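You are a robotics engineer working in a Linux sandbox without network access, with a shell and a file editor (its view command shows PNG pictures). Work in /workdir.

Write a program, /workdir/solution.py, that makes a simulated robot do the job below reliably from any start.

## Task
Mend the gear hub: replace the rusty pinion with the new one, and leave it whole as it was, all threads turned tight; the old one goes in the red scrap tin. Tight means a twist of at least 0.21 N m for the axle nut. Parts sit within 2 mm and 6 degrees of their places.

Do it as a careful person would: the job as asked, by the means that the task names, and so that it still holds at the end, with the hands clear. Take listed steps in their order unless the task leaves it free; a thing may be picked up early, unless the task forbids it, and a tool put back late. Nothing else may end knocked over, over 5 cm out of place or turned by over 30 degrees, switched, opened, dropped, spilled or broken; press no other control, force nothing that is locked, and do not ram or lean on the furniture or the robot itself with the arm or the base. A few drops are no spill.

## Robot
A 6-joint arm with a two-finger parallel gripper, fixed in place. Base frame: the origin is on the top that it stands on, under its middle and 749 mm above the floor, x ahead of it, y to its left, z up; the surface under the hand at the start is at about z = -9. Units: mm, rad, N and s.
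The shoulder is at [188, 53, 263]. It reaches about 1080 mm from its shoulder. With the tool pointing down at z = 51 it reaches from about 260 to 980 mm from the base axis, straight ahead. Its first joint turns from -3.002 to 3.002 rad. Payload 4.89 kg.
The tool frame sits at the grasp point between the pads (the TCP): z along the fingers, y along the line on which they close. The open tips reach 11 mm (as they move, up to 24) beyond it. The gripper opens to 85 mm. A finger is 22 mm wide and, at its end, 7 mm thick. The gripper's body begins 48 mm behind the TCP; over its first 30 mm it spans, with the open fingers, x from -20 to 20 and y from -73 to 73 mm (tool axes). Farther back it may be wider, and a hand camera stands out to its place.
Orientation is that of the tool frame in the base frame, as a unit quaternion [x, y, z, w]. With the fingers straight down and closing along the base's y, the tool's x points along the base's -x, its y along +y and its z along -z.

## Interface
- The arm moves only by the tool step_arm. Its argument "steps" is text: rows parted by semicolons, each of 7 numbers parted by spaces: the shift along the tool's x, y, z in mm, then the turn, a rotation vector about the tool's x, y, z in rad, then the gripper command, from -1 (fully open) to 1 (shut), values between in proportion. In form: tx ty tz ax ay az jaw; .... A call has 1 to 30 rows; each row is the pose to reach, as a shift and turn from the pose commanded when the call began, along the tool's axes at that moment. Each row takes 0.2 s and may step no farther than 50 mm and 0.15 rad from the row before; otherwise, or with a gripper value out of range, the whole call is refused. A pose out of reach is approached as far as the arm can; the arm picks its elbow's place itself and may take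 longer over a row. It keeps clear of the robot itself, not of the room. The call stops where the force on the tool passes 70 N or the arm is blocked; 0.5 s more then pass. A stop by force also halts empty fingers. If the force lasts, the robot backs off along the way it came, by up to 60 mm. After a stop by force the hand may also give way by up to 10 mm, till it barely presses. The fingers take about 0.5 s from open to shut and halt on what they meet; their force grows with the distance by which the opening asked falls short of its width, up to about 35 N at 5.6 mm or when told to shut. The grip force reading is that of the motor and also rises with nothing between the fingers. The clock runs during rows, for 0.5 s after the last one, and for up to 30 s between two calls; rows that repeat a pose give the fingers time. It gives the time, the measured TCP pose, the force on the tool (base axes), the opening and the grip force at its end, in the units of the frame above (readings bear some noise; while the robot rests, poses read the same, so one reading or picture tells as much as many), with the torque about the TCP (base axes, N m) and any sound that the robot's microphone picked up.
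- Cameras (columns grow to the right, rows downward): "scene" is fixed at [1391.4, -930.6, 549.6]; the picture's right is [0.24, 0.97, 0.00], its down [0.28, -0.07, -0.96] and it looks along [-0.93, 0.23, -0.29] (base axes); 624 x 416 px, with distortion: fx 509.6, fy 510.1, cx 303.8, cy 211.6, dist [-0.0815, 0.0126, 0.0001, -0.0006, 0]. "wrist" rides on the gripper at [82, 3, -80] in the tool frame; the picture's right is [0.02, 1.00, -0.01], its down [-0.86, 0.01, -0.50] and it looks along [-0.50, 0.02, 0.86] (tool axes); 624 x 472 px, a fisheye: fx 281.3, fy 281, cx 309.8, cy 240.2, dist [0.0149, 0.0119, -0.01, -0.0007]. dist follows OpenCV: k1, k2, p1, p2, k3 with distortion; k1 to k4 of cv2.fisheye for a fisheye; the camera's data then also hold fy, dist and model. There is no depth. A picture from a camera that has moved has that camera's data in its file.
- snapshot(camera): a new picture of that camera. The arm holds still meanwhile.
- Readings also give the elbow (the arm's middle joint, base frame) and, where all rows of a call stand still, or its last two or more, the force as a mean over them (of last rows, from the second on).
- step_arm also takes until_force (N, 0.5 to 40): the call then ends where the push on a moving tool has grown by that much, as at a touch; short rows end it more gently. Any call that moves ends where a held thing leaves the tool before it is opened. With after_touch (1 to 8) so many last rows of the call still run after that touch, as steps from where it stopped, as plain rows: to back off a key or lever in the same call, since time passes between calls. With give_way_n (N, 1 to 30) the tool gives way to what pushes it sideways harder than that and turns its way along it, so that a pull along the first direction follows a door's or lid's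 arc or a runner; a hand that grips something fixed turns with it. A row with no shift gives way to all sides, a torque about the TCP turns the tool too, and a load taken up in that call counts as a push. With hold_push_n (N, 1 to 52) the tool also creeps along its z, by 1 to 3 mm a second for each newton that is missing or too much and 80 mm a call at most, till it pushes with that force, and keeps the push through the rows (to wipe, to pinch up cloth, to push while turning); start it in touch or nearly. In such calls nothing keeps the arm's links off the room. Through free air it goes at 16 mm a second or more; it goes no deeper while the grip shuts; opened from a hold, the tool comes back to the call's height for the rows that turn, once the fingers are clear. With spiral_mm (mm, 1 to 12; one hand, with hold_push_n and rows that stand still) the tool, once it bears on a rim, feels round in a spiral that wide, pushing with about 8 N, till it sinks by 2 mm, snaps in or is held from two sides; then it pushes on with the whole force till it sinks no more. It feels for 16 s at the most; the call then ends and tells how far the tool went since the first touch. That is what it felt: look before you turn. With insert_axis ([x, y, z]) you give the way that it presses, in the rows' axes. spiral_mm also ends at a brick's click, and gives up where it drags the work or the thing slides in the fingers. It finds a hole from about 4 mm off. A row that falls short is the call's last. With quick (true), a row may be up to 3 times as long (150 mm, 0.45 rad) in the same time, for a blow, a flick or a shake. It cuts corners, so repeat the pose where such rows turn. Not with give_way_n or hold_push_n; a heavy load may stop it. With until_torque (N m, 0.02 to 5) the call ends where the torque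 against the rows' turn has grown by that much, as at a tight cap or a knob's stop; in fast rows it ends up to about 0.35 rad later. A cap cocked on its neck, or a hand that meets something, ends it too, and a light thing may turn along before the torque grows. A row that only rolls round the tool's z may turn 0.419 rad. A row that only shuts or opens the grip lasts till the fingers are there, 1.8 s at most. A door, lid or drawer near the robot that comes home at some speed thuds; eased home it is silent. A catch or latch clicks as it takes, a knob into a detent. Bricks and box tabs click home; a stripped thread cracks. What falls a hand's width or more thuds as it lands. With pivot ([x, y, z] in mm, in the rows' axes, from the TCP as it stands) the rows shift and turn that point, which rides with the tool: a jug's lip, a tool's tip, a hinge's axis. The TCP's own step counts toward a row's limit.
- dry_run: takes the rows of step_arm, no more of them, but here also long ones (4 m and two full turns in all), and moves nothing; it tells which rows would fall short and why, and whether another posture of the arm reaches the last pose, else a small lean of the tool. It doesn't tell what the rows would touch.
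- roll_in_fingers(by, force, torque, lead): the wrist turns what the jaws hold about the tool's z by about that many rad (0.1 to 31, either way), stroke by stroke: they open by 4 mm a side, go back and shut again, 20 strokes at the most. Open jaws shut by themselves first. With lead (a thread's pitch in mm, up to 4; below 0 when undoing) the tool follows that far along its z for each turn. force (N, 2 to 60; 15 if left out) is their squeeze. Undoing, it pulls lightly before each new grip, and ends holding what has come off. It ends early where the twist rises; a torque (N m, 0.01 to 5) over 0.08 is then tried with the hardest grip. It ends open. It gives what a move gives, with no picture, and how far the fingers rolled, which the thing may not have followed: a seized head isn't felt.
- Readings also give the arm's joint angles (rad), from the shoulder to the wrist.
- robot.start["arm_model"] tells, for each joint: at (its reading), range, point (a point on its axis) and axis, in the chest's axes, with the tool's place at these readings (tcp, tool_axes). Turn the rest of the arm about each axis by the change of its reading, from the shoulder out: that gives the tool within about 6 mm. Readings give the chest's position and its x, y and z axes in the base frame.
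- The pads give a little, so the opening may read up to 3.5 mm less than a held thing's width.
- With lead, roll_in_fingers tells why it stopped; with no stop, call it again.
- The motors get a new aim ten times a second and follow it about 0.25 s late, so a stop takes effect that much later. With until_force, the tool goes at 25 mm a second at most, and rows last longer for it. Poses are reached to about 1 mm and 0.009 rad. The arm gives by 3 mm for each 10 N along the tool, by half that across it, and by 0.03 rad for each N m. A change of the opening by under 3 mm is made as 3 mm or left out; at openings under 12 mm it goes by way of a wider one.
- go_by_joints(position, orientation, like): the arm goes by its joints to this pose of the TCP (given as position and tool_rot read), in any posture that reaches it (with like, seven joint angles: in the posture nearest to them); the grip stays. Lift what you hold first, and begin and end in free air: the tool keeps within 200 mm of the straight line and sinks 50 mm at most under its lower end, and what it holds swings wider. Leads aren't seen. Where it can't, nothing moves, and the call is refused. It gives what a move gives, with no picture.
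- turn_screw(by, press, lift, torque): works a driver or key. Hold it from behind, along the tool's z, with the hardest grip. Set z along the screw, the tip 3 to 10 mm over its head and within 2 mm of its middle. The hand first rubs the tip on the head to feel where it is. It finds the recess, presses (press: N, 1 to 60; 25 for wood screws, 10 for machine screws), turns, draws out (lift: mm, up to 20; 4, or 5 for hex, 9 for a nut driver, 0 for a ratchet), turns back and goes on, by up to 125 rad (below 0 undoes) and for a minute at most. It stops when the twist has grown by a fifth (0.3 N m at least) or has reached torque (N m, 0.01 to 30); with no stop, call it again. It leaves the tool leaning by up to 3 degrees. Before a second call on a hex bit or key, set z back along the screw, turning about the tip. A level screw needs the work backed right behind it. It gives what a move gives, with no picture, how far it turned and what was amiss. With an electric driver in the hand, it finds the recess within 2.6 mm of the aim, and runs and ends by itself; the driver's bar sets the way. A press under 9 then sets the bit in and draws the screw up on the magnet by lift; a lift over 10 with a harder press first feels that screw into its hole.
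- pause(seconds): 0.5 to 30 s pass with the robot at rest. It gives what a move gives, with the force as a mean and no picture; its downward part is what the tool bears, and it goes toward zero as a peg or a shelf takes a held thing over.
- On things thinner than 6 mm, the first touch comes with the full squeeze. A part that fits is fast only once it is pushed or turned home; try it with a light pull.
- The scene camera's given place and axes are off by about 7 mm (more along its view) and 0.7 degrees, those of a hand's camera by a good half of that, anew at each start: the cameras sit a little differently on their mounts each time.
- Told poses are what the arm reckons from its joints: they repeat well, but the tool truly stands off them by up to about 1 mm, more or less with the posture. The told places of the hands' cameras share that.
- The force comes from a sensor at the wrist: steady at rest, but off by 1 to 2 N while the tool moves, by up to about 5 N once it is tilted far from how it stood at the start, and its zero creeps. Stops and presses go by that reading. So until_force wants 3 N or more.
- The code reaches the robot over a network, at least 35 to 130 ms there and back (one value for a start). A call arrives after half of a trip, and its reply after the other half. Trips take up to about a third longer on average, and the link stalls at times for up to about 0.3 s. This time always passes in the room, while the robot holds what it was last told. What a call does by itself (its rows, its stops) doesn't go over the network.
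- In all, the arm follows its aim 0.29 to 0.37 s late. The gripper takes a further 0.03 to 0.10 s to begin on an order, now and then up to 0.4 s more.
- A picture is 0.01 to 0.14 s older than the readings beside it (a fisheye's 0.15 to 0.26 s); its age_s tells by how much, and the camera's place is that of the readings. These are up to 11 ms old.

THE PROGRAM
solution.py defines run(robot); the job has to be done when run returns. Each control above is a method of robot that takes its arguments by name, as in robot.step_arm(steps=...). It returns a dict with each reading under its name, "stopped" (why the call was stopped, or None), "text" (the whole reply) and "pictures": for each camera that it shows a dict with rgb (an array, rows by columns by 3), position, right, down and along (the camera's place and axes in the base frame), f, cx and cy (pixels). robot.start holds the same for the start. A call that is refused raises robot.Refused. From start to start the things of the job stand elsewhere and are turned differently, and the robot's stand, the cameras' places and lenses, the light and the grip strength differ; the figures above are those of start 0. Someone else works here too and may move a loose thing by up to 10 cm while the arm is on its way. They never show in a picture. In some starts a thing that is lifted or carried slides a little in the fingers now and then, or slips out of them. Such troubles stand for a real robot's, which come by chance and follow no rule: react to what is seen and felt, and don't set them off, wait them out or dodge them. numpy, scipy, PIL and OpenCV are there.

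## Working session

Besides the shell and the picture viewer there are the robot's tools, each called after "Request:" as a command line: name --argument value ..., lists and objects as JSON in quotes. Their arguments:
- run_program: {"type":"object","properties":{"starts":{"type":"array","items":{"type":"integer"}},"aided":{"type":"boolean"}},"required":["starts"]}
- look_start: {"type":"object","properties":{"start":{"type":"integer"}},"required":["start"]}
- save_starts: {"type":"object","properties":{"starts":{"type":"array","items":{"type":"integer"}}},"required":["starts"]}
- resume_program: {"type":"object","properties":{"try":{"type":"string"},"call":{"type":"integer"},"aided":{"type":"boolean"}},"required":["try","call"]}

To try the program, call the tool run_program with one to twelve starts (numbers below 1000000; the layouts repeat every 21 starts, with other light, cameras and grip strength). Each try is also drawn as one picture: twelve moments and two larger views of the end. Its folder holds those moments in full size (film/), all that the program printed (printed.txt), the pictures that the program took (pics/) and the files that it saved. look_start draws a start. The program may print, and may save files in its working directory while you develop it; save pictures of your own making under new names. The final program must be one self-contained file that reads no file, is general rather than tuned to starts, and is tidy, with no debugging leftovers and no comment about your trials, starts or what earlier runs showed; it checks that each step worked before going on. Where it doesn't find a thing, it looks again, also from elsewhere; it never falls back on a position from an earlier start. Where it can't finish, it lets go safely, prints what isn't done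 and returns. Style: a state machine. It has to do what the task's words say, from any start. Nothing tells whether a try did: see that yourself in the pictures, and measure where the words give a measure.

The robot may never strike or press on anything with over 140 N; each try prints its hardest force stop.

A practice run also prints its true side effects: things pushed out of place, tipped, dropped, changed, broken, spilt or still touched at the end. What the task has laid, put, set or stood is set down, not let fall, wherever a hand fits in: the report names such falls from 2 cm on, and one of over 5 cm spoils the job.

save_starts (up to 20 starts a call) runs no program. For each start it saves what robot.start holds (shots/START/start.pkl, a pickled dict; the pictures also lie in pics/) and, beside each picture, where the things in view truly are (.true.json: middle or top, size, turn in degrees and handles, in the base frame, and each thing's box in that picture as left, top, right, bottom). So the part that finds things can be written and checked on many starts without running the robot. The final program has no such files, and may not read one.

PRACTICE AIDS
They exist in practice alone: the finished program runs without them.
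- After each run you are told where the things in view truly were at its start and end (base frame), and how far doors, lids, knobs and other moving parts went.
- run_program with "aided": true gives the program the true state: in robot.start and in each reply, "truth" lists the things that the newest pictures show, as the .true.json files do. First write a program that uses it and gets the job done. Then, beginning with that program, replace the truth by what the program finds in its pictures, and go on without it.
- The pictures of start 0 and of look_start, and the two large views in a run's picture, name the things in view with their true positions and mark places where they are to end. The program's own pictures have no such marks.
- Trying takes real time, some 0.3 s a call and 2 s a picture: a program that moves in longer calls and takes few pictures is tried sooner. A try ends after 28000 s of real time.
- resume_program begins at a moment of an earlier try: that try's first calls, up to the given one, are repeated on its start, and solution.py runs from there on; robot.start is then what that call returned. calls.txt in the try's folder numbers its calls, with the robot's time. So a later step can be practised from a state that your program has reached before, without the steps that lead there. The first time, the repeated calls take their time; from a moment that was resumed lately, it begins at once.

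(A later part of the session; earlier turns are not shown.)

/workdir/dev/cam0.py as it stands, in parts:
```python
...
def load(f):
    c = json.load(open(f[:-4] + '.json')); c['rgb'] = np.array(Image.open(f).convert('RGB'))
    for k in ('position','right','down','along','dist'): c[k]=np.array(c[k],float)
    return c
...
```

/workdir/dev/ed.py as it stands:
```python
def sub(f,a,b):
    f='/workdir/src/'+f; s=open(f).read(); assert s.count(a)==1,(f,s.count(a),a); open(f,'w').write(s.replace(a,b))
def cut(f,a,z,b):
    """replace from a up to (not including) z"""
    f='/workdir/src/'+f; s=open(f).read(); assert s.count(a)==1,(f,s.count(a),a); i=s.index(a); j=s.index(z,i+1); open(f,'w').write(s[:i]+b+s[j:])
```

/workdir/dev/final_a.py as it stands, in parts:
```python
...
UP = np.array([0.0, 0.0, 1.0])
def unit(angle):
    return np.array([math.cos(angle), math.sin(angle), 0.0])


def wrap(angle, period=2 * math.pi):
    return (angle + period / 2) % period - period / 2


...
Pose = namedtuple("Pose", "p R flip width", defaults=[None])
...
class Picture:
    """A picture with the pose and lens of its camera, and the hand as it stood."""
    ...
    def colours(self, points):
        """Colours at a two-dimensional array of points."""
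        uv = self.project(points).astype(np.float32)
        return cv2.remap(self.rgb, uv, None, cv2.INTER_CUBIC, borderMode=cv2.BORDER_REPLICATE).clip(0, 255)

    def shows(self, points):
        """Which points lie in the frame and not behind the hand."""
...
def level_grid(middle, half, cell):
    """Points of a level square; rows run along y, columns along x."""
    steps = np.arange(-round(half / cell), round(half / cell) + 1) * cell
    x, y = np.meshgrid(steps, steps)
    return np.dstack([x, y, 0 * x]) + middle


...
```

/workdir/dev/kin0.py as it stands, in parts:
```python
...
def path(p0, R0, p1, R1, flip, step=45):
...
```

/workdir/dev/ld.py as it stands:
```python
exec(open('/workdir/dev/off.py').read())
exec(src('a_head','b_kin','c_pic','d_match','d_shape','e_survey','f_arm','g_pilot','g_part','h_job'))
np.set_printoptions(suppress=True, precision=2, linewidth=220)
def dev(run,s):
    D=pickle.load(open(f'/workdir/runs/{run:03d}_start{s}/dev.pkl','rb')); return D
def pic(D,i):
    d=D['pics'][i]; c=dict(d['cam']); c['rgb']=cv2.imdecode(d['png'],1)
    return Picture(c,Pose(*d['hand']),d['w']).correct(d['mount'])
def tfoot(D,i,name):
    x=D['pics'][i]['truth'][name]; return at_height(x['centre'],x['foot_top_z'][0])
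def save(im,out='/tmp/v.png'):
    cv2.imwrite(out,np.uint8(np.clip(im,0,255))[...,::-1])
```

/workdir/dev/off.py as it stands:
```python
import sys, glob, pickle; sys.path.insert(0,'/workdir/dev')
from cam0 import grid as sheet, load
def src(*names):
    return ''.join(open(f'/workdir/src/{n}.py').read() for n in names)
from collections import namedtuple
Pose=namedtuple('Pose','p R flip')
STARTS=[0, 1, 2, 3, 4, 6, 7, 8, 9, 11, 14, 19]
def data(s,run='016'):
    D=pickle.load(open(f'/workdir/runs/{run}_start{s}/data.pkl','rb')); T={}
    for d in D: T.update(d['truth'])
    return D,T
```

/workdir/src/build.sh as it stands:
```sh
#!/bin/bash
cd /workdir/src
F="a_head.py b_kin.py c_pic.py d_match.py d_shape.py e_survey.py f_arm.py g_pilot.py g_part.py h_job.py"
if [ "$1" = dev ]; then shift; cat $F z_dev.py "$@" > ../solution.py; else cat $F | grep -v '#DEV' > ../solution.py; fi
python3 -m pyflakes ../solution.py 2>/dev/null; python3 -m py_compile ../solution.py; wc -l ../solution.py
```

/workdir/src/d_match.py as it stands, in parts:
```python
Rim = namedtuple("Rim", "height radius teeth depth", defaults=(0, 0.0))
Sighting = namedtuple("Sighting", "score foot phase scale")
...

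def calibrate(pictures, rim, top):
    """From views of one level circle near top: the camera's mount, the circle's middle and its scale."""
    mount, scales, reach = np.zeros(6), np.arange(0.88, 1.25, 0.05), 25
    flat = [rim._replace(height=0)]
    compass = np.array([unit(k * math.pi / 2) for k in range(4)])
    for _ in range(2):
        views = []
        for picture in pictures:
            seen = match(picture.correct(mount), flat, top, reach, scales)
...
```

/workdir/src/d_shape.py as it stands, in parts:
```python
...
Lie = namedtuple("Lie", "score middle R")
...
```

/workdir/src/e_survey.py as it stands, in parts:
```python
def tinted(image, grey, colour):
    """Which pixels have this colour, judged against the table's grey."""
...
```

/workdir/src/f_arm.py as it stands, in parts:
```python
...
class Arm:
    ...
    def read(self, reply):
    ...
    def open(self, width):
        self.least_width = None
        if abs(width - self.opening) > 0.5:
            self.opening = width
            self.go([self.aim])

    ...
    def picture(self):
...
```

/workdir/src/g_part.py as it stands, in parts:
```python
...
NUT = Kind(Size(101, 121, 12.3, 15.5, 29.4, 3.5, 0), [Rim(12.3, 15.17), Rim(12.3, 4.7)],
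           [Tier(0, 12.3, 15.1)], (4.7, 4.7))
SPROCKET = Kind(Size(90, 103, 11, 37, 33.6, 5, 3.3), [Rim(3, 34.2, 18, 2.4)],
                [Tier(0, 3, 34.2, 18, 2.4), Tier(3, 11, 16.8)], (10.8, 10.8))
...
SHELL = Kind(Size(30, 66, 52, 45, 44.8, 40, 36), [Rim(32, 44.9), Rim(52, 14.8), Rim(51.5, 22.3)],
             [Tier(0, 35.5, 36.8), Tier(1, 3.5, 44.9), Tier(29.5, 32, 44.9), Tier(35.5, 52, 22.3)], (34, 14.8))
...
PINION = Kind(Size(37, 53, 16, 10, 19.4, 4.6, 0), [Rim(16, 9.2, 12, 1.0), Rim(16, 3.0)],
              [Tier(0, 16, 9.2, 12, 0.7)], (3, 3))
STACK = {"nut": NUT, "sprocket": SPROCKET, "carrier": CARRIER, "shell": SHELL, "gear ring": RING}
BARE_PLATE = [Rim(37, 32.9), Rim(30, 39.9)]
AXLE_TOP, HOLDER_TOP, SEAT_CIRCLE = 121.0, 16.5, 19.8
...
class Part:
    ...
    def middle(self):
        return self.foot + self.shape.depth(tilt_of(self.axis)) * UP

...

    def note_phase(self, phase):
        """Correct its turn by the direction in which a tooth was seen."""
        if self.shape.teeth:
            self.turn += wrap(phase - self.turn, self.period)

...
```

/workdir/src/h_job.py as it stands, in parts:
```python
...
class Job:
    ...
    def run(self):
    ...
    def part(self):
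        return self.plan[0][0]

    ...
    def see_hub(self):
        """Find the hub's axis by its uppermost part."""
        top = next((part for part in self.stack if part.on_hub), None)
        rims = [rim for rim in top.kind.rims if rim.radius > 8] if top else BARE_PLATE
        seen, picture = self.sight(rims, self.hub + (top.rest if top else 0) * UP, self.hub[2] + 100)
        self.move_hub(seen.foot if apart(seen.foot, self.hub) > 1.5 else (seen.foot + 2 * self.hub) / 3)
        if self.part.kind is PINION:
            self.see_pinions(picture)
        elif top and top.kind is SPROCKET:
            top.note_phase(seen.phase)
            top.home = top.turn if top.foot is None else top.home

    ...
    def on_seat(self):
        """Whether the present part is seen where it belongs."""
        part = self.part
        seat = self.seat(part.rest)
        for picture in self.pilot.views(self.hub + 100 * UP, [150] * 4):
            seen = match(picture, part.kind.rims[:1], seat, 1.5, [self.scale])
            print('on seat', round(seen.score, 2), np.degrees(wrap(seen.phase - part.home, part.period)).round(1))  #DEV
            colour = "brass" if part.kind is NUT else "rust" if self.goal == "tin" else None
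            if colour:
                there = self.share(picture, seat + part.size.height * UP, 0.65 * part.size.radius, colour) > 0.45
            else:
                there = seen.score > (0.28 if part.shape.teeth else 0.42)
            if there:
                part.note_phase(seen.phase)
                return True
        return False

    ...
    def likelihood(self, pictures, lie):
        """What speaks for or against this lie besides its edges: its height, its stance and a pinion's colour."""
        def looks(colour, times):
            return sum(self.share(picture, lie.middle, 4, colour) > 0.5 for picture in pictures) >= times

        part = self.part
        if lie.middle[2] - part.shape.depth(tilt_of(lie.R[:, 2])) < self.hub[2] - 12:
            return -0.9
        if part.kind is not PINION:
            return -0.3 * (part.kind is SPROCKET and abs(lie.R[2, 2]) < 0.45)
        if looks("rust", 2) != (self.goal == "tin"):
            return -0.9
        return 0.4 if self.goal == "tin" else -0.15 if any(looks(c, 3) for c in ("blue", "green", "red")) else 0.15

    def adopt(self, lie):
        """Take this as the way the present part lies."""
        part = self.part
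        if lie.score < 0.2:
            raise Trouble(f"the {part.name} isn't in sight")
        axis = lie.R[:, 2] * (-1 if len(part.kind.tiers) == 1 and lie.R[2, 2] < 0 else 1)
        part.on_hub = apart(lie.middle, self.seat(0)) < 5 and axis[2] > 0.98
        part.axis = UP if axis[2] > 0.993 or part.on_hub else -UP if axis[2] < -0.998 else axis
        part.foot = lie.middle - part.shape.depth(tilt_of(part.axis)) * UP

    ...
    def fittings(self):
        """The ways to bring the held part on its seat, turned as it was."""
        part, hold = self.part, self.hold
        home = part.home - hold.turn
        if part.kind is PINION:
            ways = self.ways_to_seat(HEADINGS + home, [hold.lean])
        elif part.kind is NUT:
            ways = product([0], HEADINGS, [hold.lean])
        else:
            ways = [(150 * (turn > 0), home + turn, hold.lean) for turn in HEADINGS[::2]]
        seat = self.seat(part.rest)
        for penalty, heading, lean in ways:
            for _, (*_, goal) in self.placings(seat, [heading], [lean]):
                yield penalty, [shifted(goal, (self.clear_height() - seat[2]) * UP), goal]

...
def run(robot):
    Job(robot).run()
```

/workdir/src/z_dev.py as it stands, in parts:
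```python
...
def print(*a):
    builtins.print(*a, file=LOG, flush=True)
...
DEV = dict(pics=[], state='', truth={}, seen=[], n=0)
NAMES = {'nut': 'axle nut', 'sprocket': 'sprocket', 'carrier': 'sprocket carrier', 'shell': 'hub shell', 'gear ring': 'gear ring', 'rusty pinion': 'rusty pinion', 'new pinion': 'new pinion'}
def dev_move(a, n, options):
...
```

View /tmp/v.png

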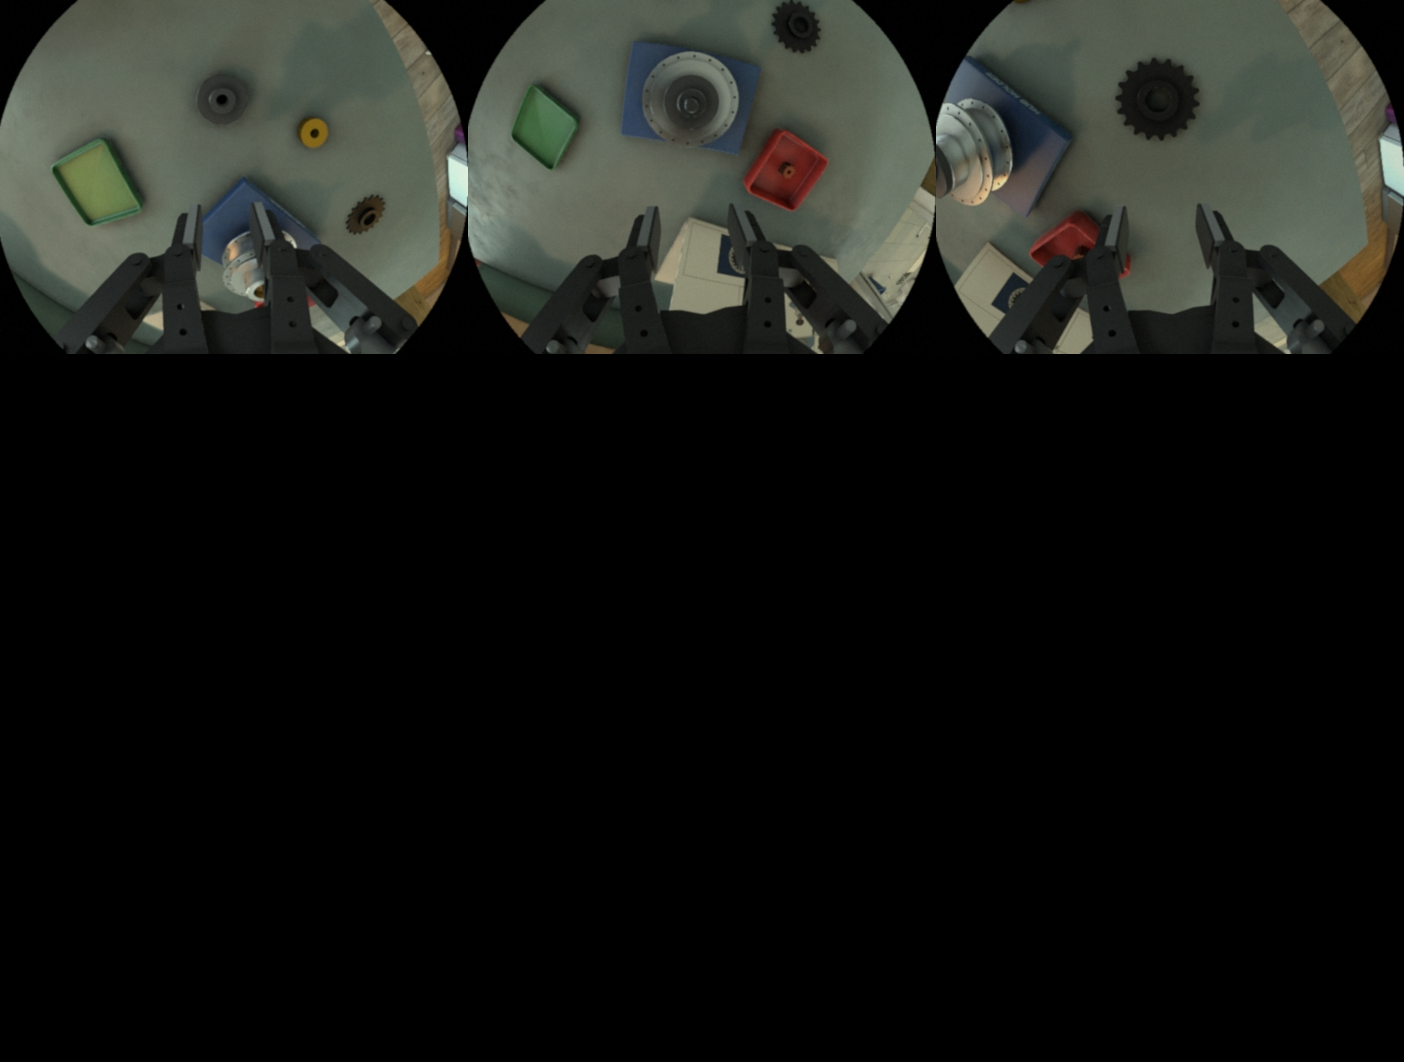

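```bash
cd /workdir/runs/037_start2011; python3 - <<'E'
import cv2,numpy as np,glob,json,os
n=lambda f:int(os.path.basename(f).split('_')[0])
fs=sorted((f for f in glob.glob('pics/*_wrist.png') if 448<=n(f)),key=n)[:12]
for f in fs: print(f, np.round(json.load(open(f[:-4]+'.json'))['position']))
ims=[cv2.resize(cv2.imread(f),(375,284)) for f in fs]
cv2.imwrite('/tmp/v.png',np.vstack([np.hstack(ims[i:i+4]) for i in (0,4,8)]))
E
```

```text
pics/469_wrist.png [ 260. -497.  244.]
pics/471_wrist.png [ 314. -364.  173.]
pics/482_wrist.png [ 264. -503.  243.]
pics/484_wrist.png [ 256. -496.  244.]
pics/486_wrist.png [ 250. -504.  243.]
pics/488_wrist.png [ 256. -511.  243.]
pics/491_wrist.png [ 256. -587.  259.]
pics/493_wrist.png [ 174. -505.  259.]
pics/495_wrist.png [ 255. -422.  259.]
pics/497_wrist.png [ 338. -505.  260.]
pics/500_wrist.png [ 288. -570.  430.]
pics/502_wrist.png [ 324. -525.  481.]
```

View /tmp/v.png

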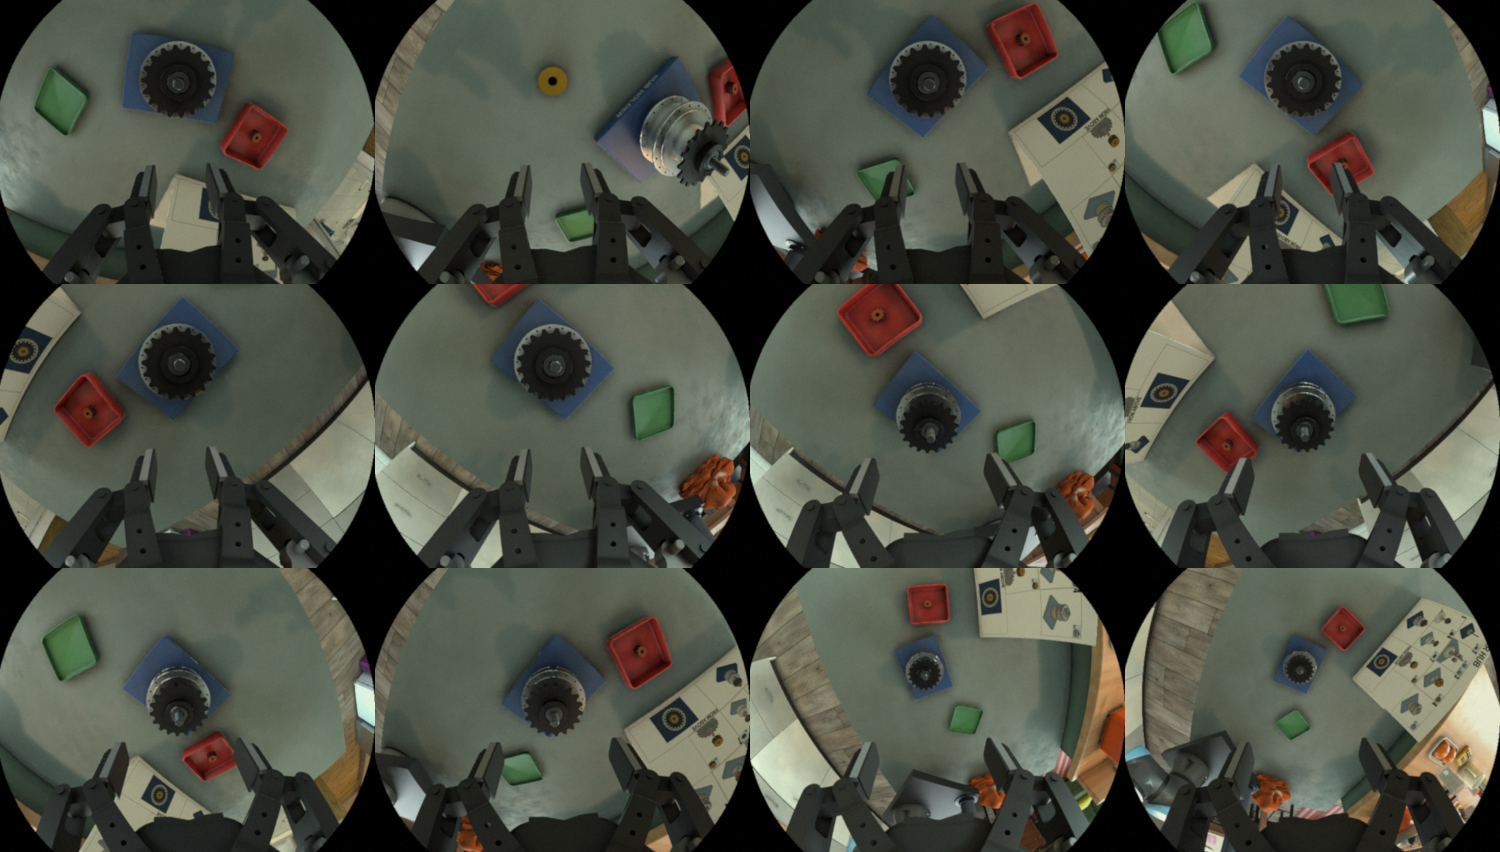

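```bash
cd /workdir/dev && cat > t2.py <<'E'
exec(open('ld.py').read())
import glob,subprocess
fs=subprocess.run("grep -l '== search nut\|== check_upright nut' /workdir/runs/*/log.txt",shell=True,capture_output=True,text=True).stdout.split()
for f in fs:
    try: D=pickle.load(open(f.replace('log.txt','dev.pkl'),'rb'))
    except Exception as e: continue
    for s in D['seen']:
        if s[0]!='lie' or s[1]!='nut': continue
        i=s[2]; lie=Lie(*s[4])
        try: ps=[pic(D,k) for k in range(i,i+4)]
        except Exception as e: print(e); continue
        x=D['pics'][i+3]['truth'].get('axle nut')
        err=np.linalg.norm(x['centre']-lie.middle) if x else 999
        def share(p,half):
            a=level_grid(lie.middle,half,2); sh=p.shows(a)
            return (tinted(p.colours(a),D['grey'],'brass')*sh).sum()/max(1,sh.sum())
        print(f.split('/')[3],'%.2f'%lie.score,'err %.0f'%err,'z %.0f'%(lie.middle[2]-D['hub'][2]),x and x['tilt'],np.round([share(p,10) for p in ps],2))
E
python3 t2.py 2>&1 | tail -70
```

```text
024_start17 0.11 err 2404 z 14 90 [0. 0. 0. 0.]
024_start17 0.03 err 2385 z 14 90 [0.01 0.   0.   0.  ]
024_start17 -0.07 err 2222 z 45 90 [0. 0. 0. 0.]
024_start17 -0.05 err 2263 z 17 90 [0. 0. 0. 0.]
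024_start17 0.02 err 2098 z 20 90 [0. 0. 0. 0.]
024_start17 0.14 err 2415 z 27 90 [0. 0. 0. 0.]
024_start17 0.02 err 2430 z 16 90 [0. 0. 0. 0.]
024_start17 -0.04 err 2266 z 35 90 [0. 0. 0. 0.]
024_start17 -0.02 err 2267 z 17 90 [0. 0. 0. 0.]
024_start17 0.02 err 2116 z 20 90 [0. 0. 0. 0.]
024_start17 0.09 err 2389 z 17 90 [0.   0.   0.   0.02]
024_start17 -0.01 err 2218 z 36 90 [0. 0. 0. 0.]
024_start17 0.07 err 2265 z 17 90 [0. 0. 0. 0.]
024_start17 0.14 err 2142 z 14 90 [0. 0. 0. 0.]
024_start17 0.04 err 2169 z 12 90 [0. 0. 0. 0.]
024_start17 0.06 err 2403 z 16 90 [0. 0. 0. 0.]
024_start17 0.01 err 2286 z 57 90 [0. 0. 0. 0.]
024_start17 0.09 err 2276 z 19 90 [0. 0. 0. 0.]
024_start17 0.11 err 2145 z 20 90 [0. 0. 0. 0.]
024_start17 0.12 err 2170 z 15 90 [0. 0. 0. 0.]
024_start17 0.05 err 2394 z 16 90 [0.1 0.  0.  0. ]
024_start17 0.18 err 1900 z 15 90 [0.11 0.1  0.11 0.08]
024_start17 0.17 err 1909 z 29 90 [0.69 0.69 0.71 0.66]
024_start17 -0.04 err 2274 z 35 90 [0. 0. 0. 0.]
024_start17 0.02 err 2270 z 20 90 [0. 0. 0. 0.]
024_start17 -0.01 err 1949 z 20 90 [1.   1.   0.92 1.  ]
024_start17 0.12 err 2142 z 27 90 [0. 0. 0. 0.]
024_start17 -0.02 err 2110 z 22 90 [0. 0. 0. 0.]
024_start17 0.13 err 1964 z 17 90 [1. 1. 1. 1.]
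024_start17 0.15 err 1973 z 17 90 [0.79 0.94 0.77 0.82]
024_start17 0.03 err 2403 z 16 90 [0. 0. 0. 0.]
024_start17 -0.01 err 2238 z 43 90 [0. 0. 0. 0.]
024_start17 0.15 err 2266 z 9 90 [0. 0. 0. 0.]
024_start17 -0.03 err 1982 z 13 90 [0.69 1.   0.94 1.  ]
024_start17 0.07 err 2114 z 16 90 [0. 0. 0. 0.]
024_start17 0.05 err 2398 z 18 90 [0. 0. 0. 0.]
024_start17 0.02 err 2218 z 41 90 [0. 0. 0. 0.]
024_start17 0.06 err 2287 z 32 90 [0. 0. 0. 0.]
024_start17 -0.03 err 1970 z 19 90 [0.95 0.98 0.96 0.98]
024_start17 0.14 err 2084 z 16 90 [0. 0. 0. 0.]
024_start17 0.25 err 2070 z 4 90 [0. 0. 0. 0.]
024_start17 0.11 err 2411 z 15 90 [0. 0. 0. 0.]
024_start17 0.11 err 2397 z 20 90 [0. 0. 0. 0.]
024_start17 0.04 err 2283 z 51 90 [0. 0. 0. 0.]
024_start22 0.04 err 304 z 54 90 [0. 0. 0. 0.]
024_start22 0.46 err 1 z 16 90 [0.72 0.64 0.65 0.64]
024_start22 0.42 err 1 z 16 90 [0.65 0.71 0.73 0.6 ]
024_start22 0.54 err 1 z 15 90 [0.69 0.65 0.71 0.63]
024_start22 0.50 err 1 z 16 90 [0.71 0.6  0.7  0.65]
024_start22 0.50 err 2 z 15 90 [0.72 0.64 0.68 0.66]
024_start22 0.51 err 1 z 16 90 [0.68 0.66 0.64 0.6 ]
024_start22 0.52 err 1 z 16 90 [0.64 0.69 0.75 0.64]
024_start22 0.54 err 1 z 16 90 [0.64 0.67 0.72 0.69]
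024_start22 0.53 err 1 z 16 90 [0.76 0.67 0.65 0.64]
024_start22 0.41 err 2 z 14 90 [0.66 0.64 0.65 0.65]
024_start22 0.54 err 1 z 15 90 [0.65 0.74 0.64 0.66]
024_start22 0.52 err 1 z 16 90 [0.69 0.83 0.65 0.65]
024_start22 0.49 err 1 z 16 90 [0.7  0.65 0.64 0.65]
024_start22 0.45 err 1 z 16 90 [0.93 0.6  0.73 0.66]
024_start22 0.49 err 1 z 16 90 [0.64 0.71 0.69 0.65]
024_start22 0.62 err 1 z 15 90 [0.69 0.67 0.65 0.68]
024_start22 0.53 err 1 z 16 90 [0.69 0.67 0.71 0.65]
024_start22 0.48 err 1 z 15 90 [0.71 0.65 0.64 0.69]
024_start22 0.44 err 1 z 16 90 [0.64 0.66 0.74 0.64]
024_start22 0.41 err 1 z 16 90 [0.64 0.65 0.65 0.77]
024_start22 -0.02 err 371 z 51 90 [0. 0. 0. 0.]
024_start24 0.92 err 0 z 24 0 [0.88 0.91 0.89 0.86]
033_start121 0.05 err 12 z 17 0 [0.67 0.88 1.   0.88]
033_start121 1.00 err 1 z 7 0 [0.98 0.98 0.97 0.98]
035_start1048 0.95 err 1 z 7 0 [0.93 0.95 0.92 0.94]
```

```bash
cd /workdir/dev && python3 t2.py > t2.out 2>&1; wc -l t2.out; echo TRUE; awk '$4<=4' t2.out | grep -v "024_start22" | head -60; echo FALSE; awk '$4>10 && $2>=0.2' t2.out | head -30
```

```text
112 t2.out
TRUE
022_start26 0.40 err 0 z 15 90 [0.66 0.94 0.63 0.83]
022_start26 0.94 err 1 z 8 0 [0.98 0.97 0.99 0.98]
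022_start26 0.45 err 0 z 16 90 [0.66 0.91 0.64 0.9 ]
022_start26 0.95 err 1 z 8 180 [0.97 0.97 0.96 0.96]
022_start26 0.95 err 1 z 8 180 [0.94 0.98 0.97 0.95]
022_start31 0.34 err 1 z 15 90 [0.75 0.73 0.69 0.73]
022_start31 0.37 err 0 z 16 90 [0.94 0.69 0.69 0.88]
022_start31 0.31 err 1 z 15 90 [0.77 0.71 0.7  0.73]
022_start31 0.92 err 1 z 8 180 [0.93 0.95 0.98 0.96]
022_start31 0.29 err 1 z 16 90 [0.74 0.76 0.69 0.85]
022_start31 0.94 err 1 z 7 0 [0.95 0.93 0.95 0.98]
022_start35 0.43 err 1 z 15 90 [0.91 0.66 0.93 0.69]
022_start35 1.00 err 1 z 7 180 [0.97 0.98 0.98 0.98]
022_start37 0.94 err 0 z 6 0 [0.94 0.95 0.96 0.95]
023_start17 0.87 err 1 z 6 0 [0.93 0.95 0.96 0.94]
023_start37 0.94 err 1 z 6 0 [0.96 0.96 0.95 0.93]
023_start37 0.93 err 1 z 6 0 [0.95 0.95 0.93 0.95]
024_start16 0.94 err 1 z 9 0 [0.99 0.98 1.   0.99]
024_start16 0.93 err 1 z 9 0 [0.98 0.99 0.99 1.  ]
024_start24 0.92 err 0 z 24 0 [0.88 0.91 0.89 0.86]
033_start121 1.00 err 1 z 7 0 [0.98 0.98 0.97 0.98]
035_start1048 0.95 err 1 z 7 0 [0.93 0.95 0.92 0.94]
FALSE
/workdir/dev/t2.py:3: SyntaxWarning: invalid escape sequence '\|'
022_start38 0.97 err 999 z 7 None [0.96 0.9  0.91 0.94]
024_start17 0.25 err 2070 z 4 90 [0. 0. 0. 0.]
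```

```bash
cd /workdir/dev && cat > t3.py <<'E'
exec(open('ld.py').read())
import glob
out=[]
for f in sorted(glob.glob('/workdir/runs/026_*/dev.pkl')+glob.glob('/workdir/runs/025_*/dev.pkl')):
    D=pickle.load(open(f,'rb'))
    for s in D['seen']:
        if s[0]=='lie' or abs(s[1][0][1]-44.9)>.1: continue
        seen=Sighting(*s[3]); x=D['pics'][s[0]]['truth'].get('hub shell')
        if not x or seen.score<.3: continue
        out.append((f.split('/')[3],D['pics'][s[0]]['state'],pic(D,s[0]),seen.foot,D['scale'],x['yaw']))
pickle.dump([(a,b,dict(p.__dict__,hand=tuple(p.hand)),f,s,y) for a,b,p,f,s,y in out],open('shells.pkl','wb'))
print(len(out))
ims=[]
for a,b,p,foot,s,y in out[:12]:
    ims.append(p.colours(level_grid(foot+32*s*UP,52,0.33)))
save(np.vstack([np.hstack(ims[i:i+4]) for i in (0,4,8)]))
E
python3 t3.py
```

```text
73
```

View /tmp/v.png

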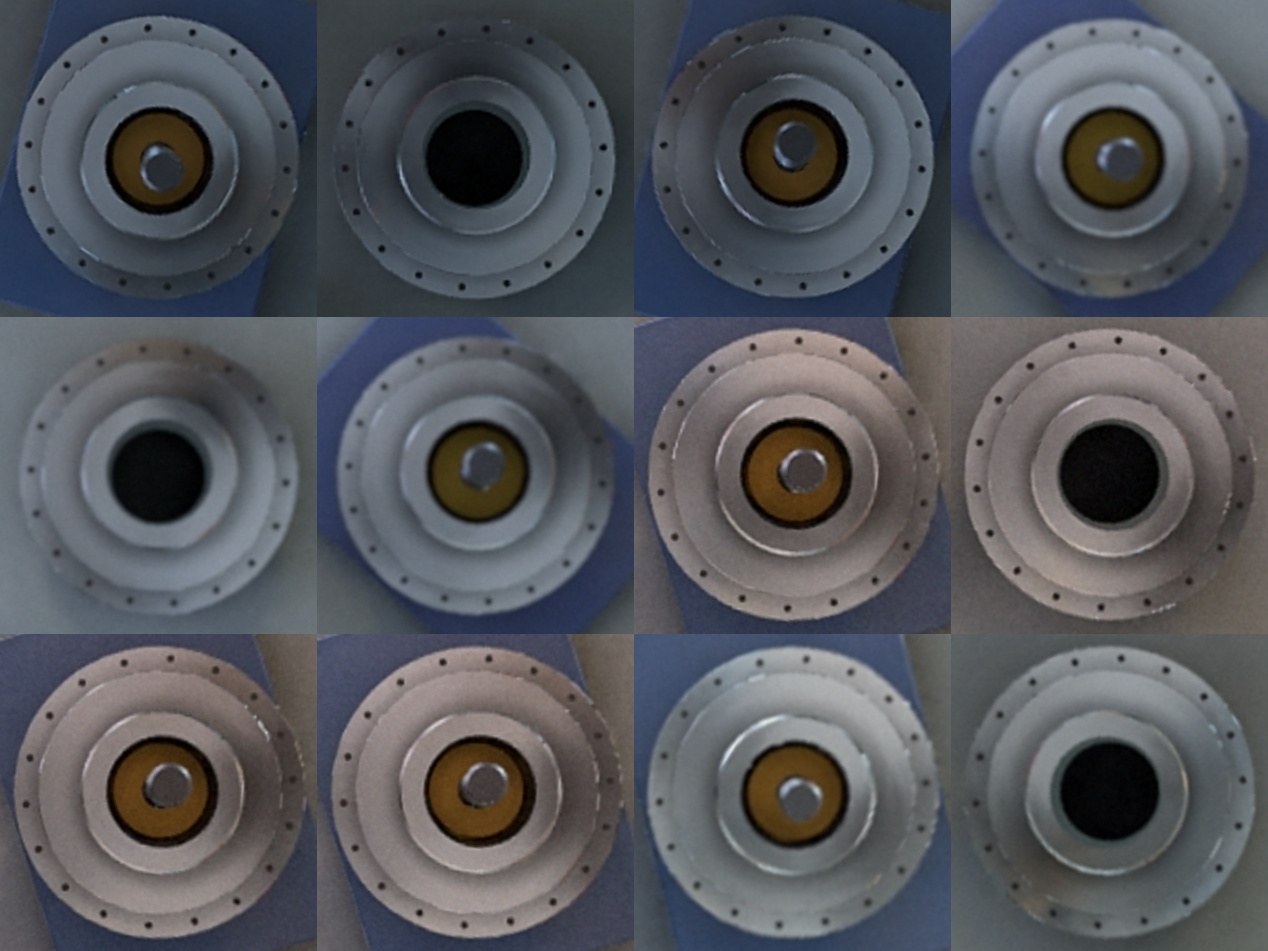

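```bash
cd /workdir/dev && cat > t4.py <<'E'
exec(open('ld.py').read())
def hole_phase(picture, foot, holes, scale):
    angles = np.linspace(0, 2 * math.pi, 360, endpoint=False)
    circle = np.array([[foot + scale * (holes.radius * unit(angle) + holes.height * UP) for angle in angles]])
    shade = np.log(picture.colours(circle)[0].mean(-1) + 10)
    dark = (ndimage.median_filter(shade, 15, mode="wrap") - shade).clip(0) * picture.shows(circle)[0]
    return np.angle(dark @ np.exp(1j * holes.teeth * angles)) / holes.teeth, abs(dark @ np.exp(1j * holes.teeth * angles))/dark.sum()
L=pickle.load(open('shells.pkl','rb'))
for r in (40.5,41,41.3,41.6,42):
    es=[];qs=[]
    for a,b,d,foot,s,y in L:
        p=Picture.__new__(Picture); p.__dict__.update(d); p.hand=Pose(*p.hand)
        ph,q=hole_phase(p,foot,Rim(32,r,18),s)
        es.append(wrap(math.degrees(ph)-y,20)); qs.append(q)
    es=np.array(es); m=np.angle(np.exp(1j*es/20*2*np.pi).sum())/2/np.pi*20
    print(r,m,abs(wrap(es-m,20)).max(),np.mean(qs),np.min(qs))
for k in range(0,len(L)): print(L[k][0],L[k][1],L[k][5],end='; ')
E
python3 t4.py
```

```text
40.5 -0.02918510393953348 0.7250158551119057 0.9030286782497609 0.823714326662197
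41 -0.029841890004055016 0.7720720520178244 0.9318699939735263 0.9060478758753313
41.3 -0.02922926091979372 0.7717413293338513 0.9362258628157757 0.9185165716505593
41.6 -0.02998980025422416 0.765699284363361 0.9360512404252115 0.9155768151994271
42 -0.03114779541161764 0.7398267521165476 0.9292916913140818 0.8765059950437714
025_start105 locate shell 106.0; 025_start105 locate shell 135.0; 025_start105 locate carrier 105.0; 025_start106 locate shell -138.0; 025_start106 locate shell -137.0; 025_start106 locate carrier -136.0; 025_start107 locate shell -108.0; 025_start107 locate shell -47.0; 025_start107 locate shell -105.0; 025_start107 locate carrier -105.0; 025_start108 locate shell -104.0; 025_start108 locate shell -45.0; 025_start108 locate carrier -105.0; 025_start109 locate shell -78.0; 025_start109 locate shell -47.0; 025_start109 locate carrier -76.0; 025_start110 locate shell -159.0; 025_start110 locate shell -160.0; 025_start110 locate carrier -161.0; 025_start110 locate carrier -161.0; 025_start112 locate shell 78.0; 025_start112 locate shell 107.0; 025_start112 locate carrier 76.0; 025_start112 locate carrier 76.0; 025_start113 locate shell -8.0; 025_start113 locate shell 21.0; 025_start113 locate carrier -9.0; 025_start114 locate shell 27.0; 025_start114 locate shell -3.0; 025_start114 locate carrier 23.0; 025_start115 locate shell 161.0; 025_start115 locate shell -168.0; 025_start115 locate carrier 165.0; 025_start115 locate carrier 165.0; 025_start116 locate shell -163.0; 025_start116 locate shell -134.0; 025_start116 locate carrier -164.0; 026_start117 locate shell -135.0; 026_start117 locate shell -135.0; 026_start117 locate carrier -135.0; 026_start118 locate shell 132.0; 026_start118 locate shell 165.0; 026_start118 locate carrier 135.0; 026_start119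 locate shell 46.0; 026_start119 locate shell 42.0; 026_start119 locate shell 13.0; 026_start119 locate carrier 44.0; 026_start120 locate shell 174.0; 026_start120 locate shell -126.0; 026_start120 locate carrier 173.0; 026_start122 locate shell -118.0; 026_start122 locate shell -148.0; 026_start122 locate carrier -118.0; 026_start123 locate shell -93.0; 026_start123 locate shell -124.0; 026_start123 locate carrier -94.0; 026_start124 locate shell -153.0; 026_start124 locate shell -153.0; 026_start124 locate shell -153.0; 026_start124 locate carrier -153.0; 026_start124 locate carrier -153.0; 026_start127 locate shell -138.0; 026_start127 locate shell -135.0; 026_start127 locate carrier -135.0; 026_start129 locate shell -104.0; 026_start129 locate shell -45.0; 026_start129 locate carrier -104.0; 026_start132 locate shell 169.0; 026_start132 locate shell 136.0; 026_start132 locate carrier 165.0; 026_start137 locate shell -163.0; 026_start137 locate shell 136.0; 026_start137 locate carrier -164.0; 
```

```bash
cd /workdir/dev && python3 - <<'E'
exec(open('ed.py').read())
sub('d_match.py','''def calibrate(pictures, rim, top):''','''def hole_phase(picture, holes, seen):
    """The direction of one of the dark holes that lie evenly round this rim of the part seen."""
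    angles = np.radians(np.arange(360))
    circle = np.array([[seen.foot + seen.scale * (holes.radius * unit(angle) + holes.height * UP) for angle in angles]])
    shade = np.log(picture.colours(circle)[0].mean(-1) + 10)
    dark = (ndimage.median_filter(shade, 15, mode="wrap") - shade).clip(0) * picture.shows(circle)[0]
    return np.angle(dark @ np.exp(1j * holes.teeth * angles)) / holes.teeth


def calibrate(pictures, rim, top):''')
sub('g_part.py','''BARE_PLATE =''','''SPOKE_HOLES = Rim(32, 41.3, 18)
BARE_PLATE =''')
sub('g_part.py','''    def note_phase(self, phase):
        """Correct its turn by the direction in which a tooth was seen."""
        if self.shape.teeth:
            self.turn += wrap(phase - self.turn, self.period)''','''    def note_turn(self, picture, seen):
        """Correct its turn by the direction in which a tooth or a spoke hole is seen."""
        if self.shape.teeth:
            self.turn += wrap(seen.phase - self.turn, self.period)
        elif self.kind is SHELL:
            self.turn += wrap(hole_phase(picture, SPOKE_HOLES, seen) - self.turn, 2 * math.pi / SPOKE_HOLES.teeth)''')
sub('h_job.py','''        elif top and top.kind is SPROCKET:
            top.note_phase(seen.phase)''','''        elif top:
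            top.note_turn(picture, seen)''')
sub('h_job.py','''                part.note_phase(seen.phase)
                return True''','''                part.note_turn(picture, seen)
                return True''')
sub('h_job.py','''        part.note_phase(seen.phase)''','''        part.note_turn(picture, seen)''')
sub('h_job.py','''        """What speaks for or against this lie besides its edges: its height, its stance and a pinion's colour."""
        def looks(colour, times):
            return sum(self.share(picture, lie.middle, 4, colour) > 0.5 for picture in pictures) >= times
''','''        """What speaks for or against this lie besides its edges: its height, its stance and its colour."""
        def looks(colour, times, half=4):
            return sum(self.share(picture, lie.middle, half, colour) > 0.5 for picture in pictures) >= times
''')
sub('h_job.py','''        if part.kind is not PINION:
            return -0.3 *''','''        if part.kind is NUT:
            return 0 if looks("brass", 2, 10) else -0.9
        if part.kind is not PINION:
            return -0.3 *''')
sub('h_job.py','''        if lie.score < 0.2:
            raise''','''        if lie.score < 0.2:
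            self.setbacks += 2
            raise''')
E
cd ../src; grep -n note_phase *.py; ./build.sh; cd ..; awk 'length>120{print FILENAME": "FNR": "length}' solution.py; cp solution.py /workdir/dev/final_b.py; for s in 2012 2013 2014 2015 2016 2017 2018 2019 2020 2021 2025 2030; do echo -n "$((s%21)) "; done
```

```text
1871 ../solution.py
17 18 19 20 0 1 2 3 4 5 9 14 
```

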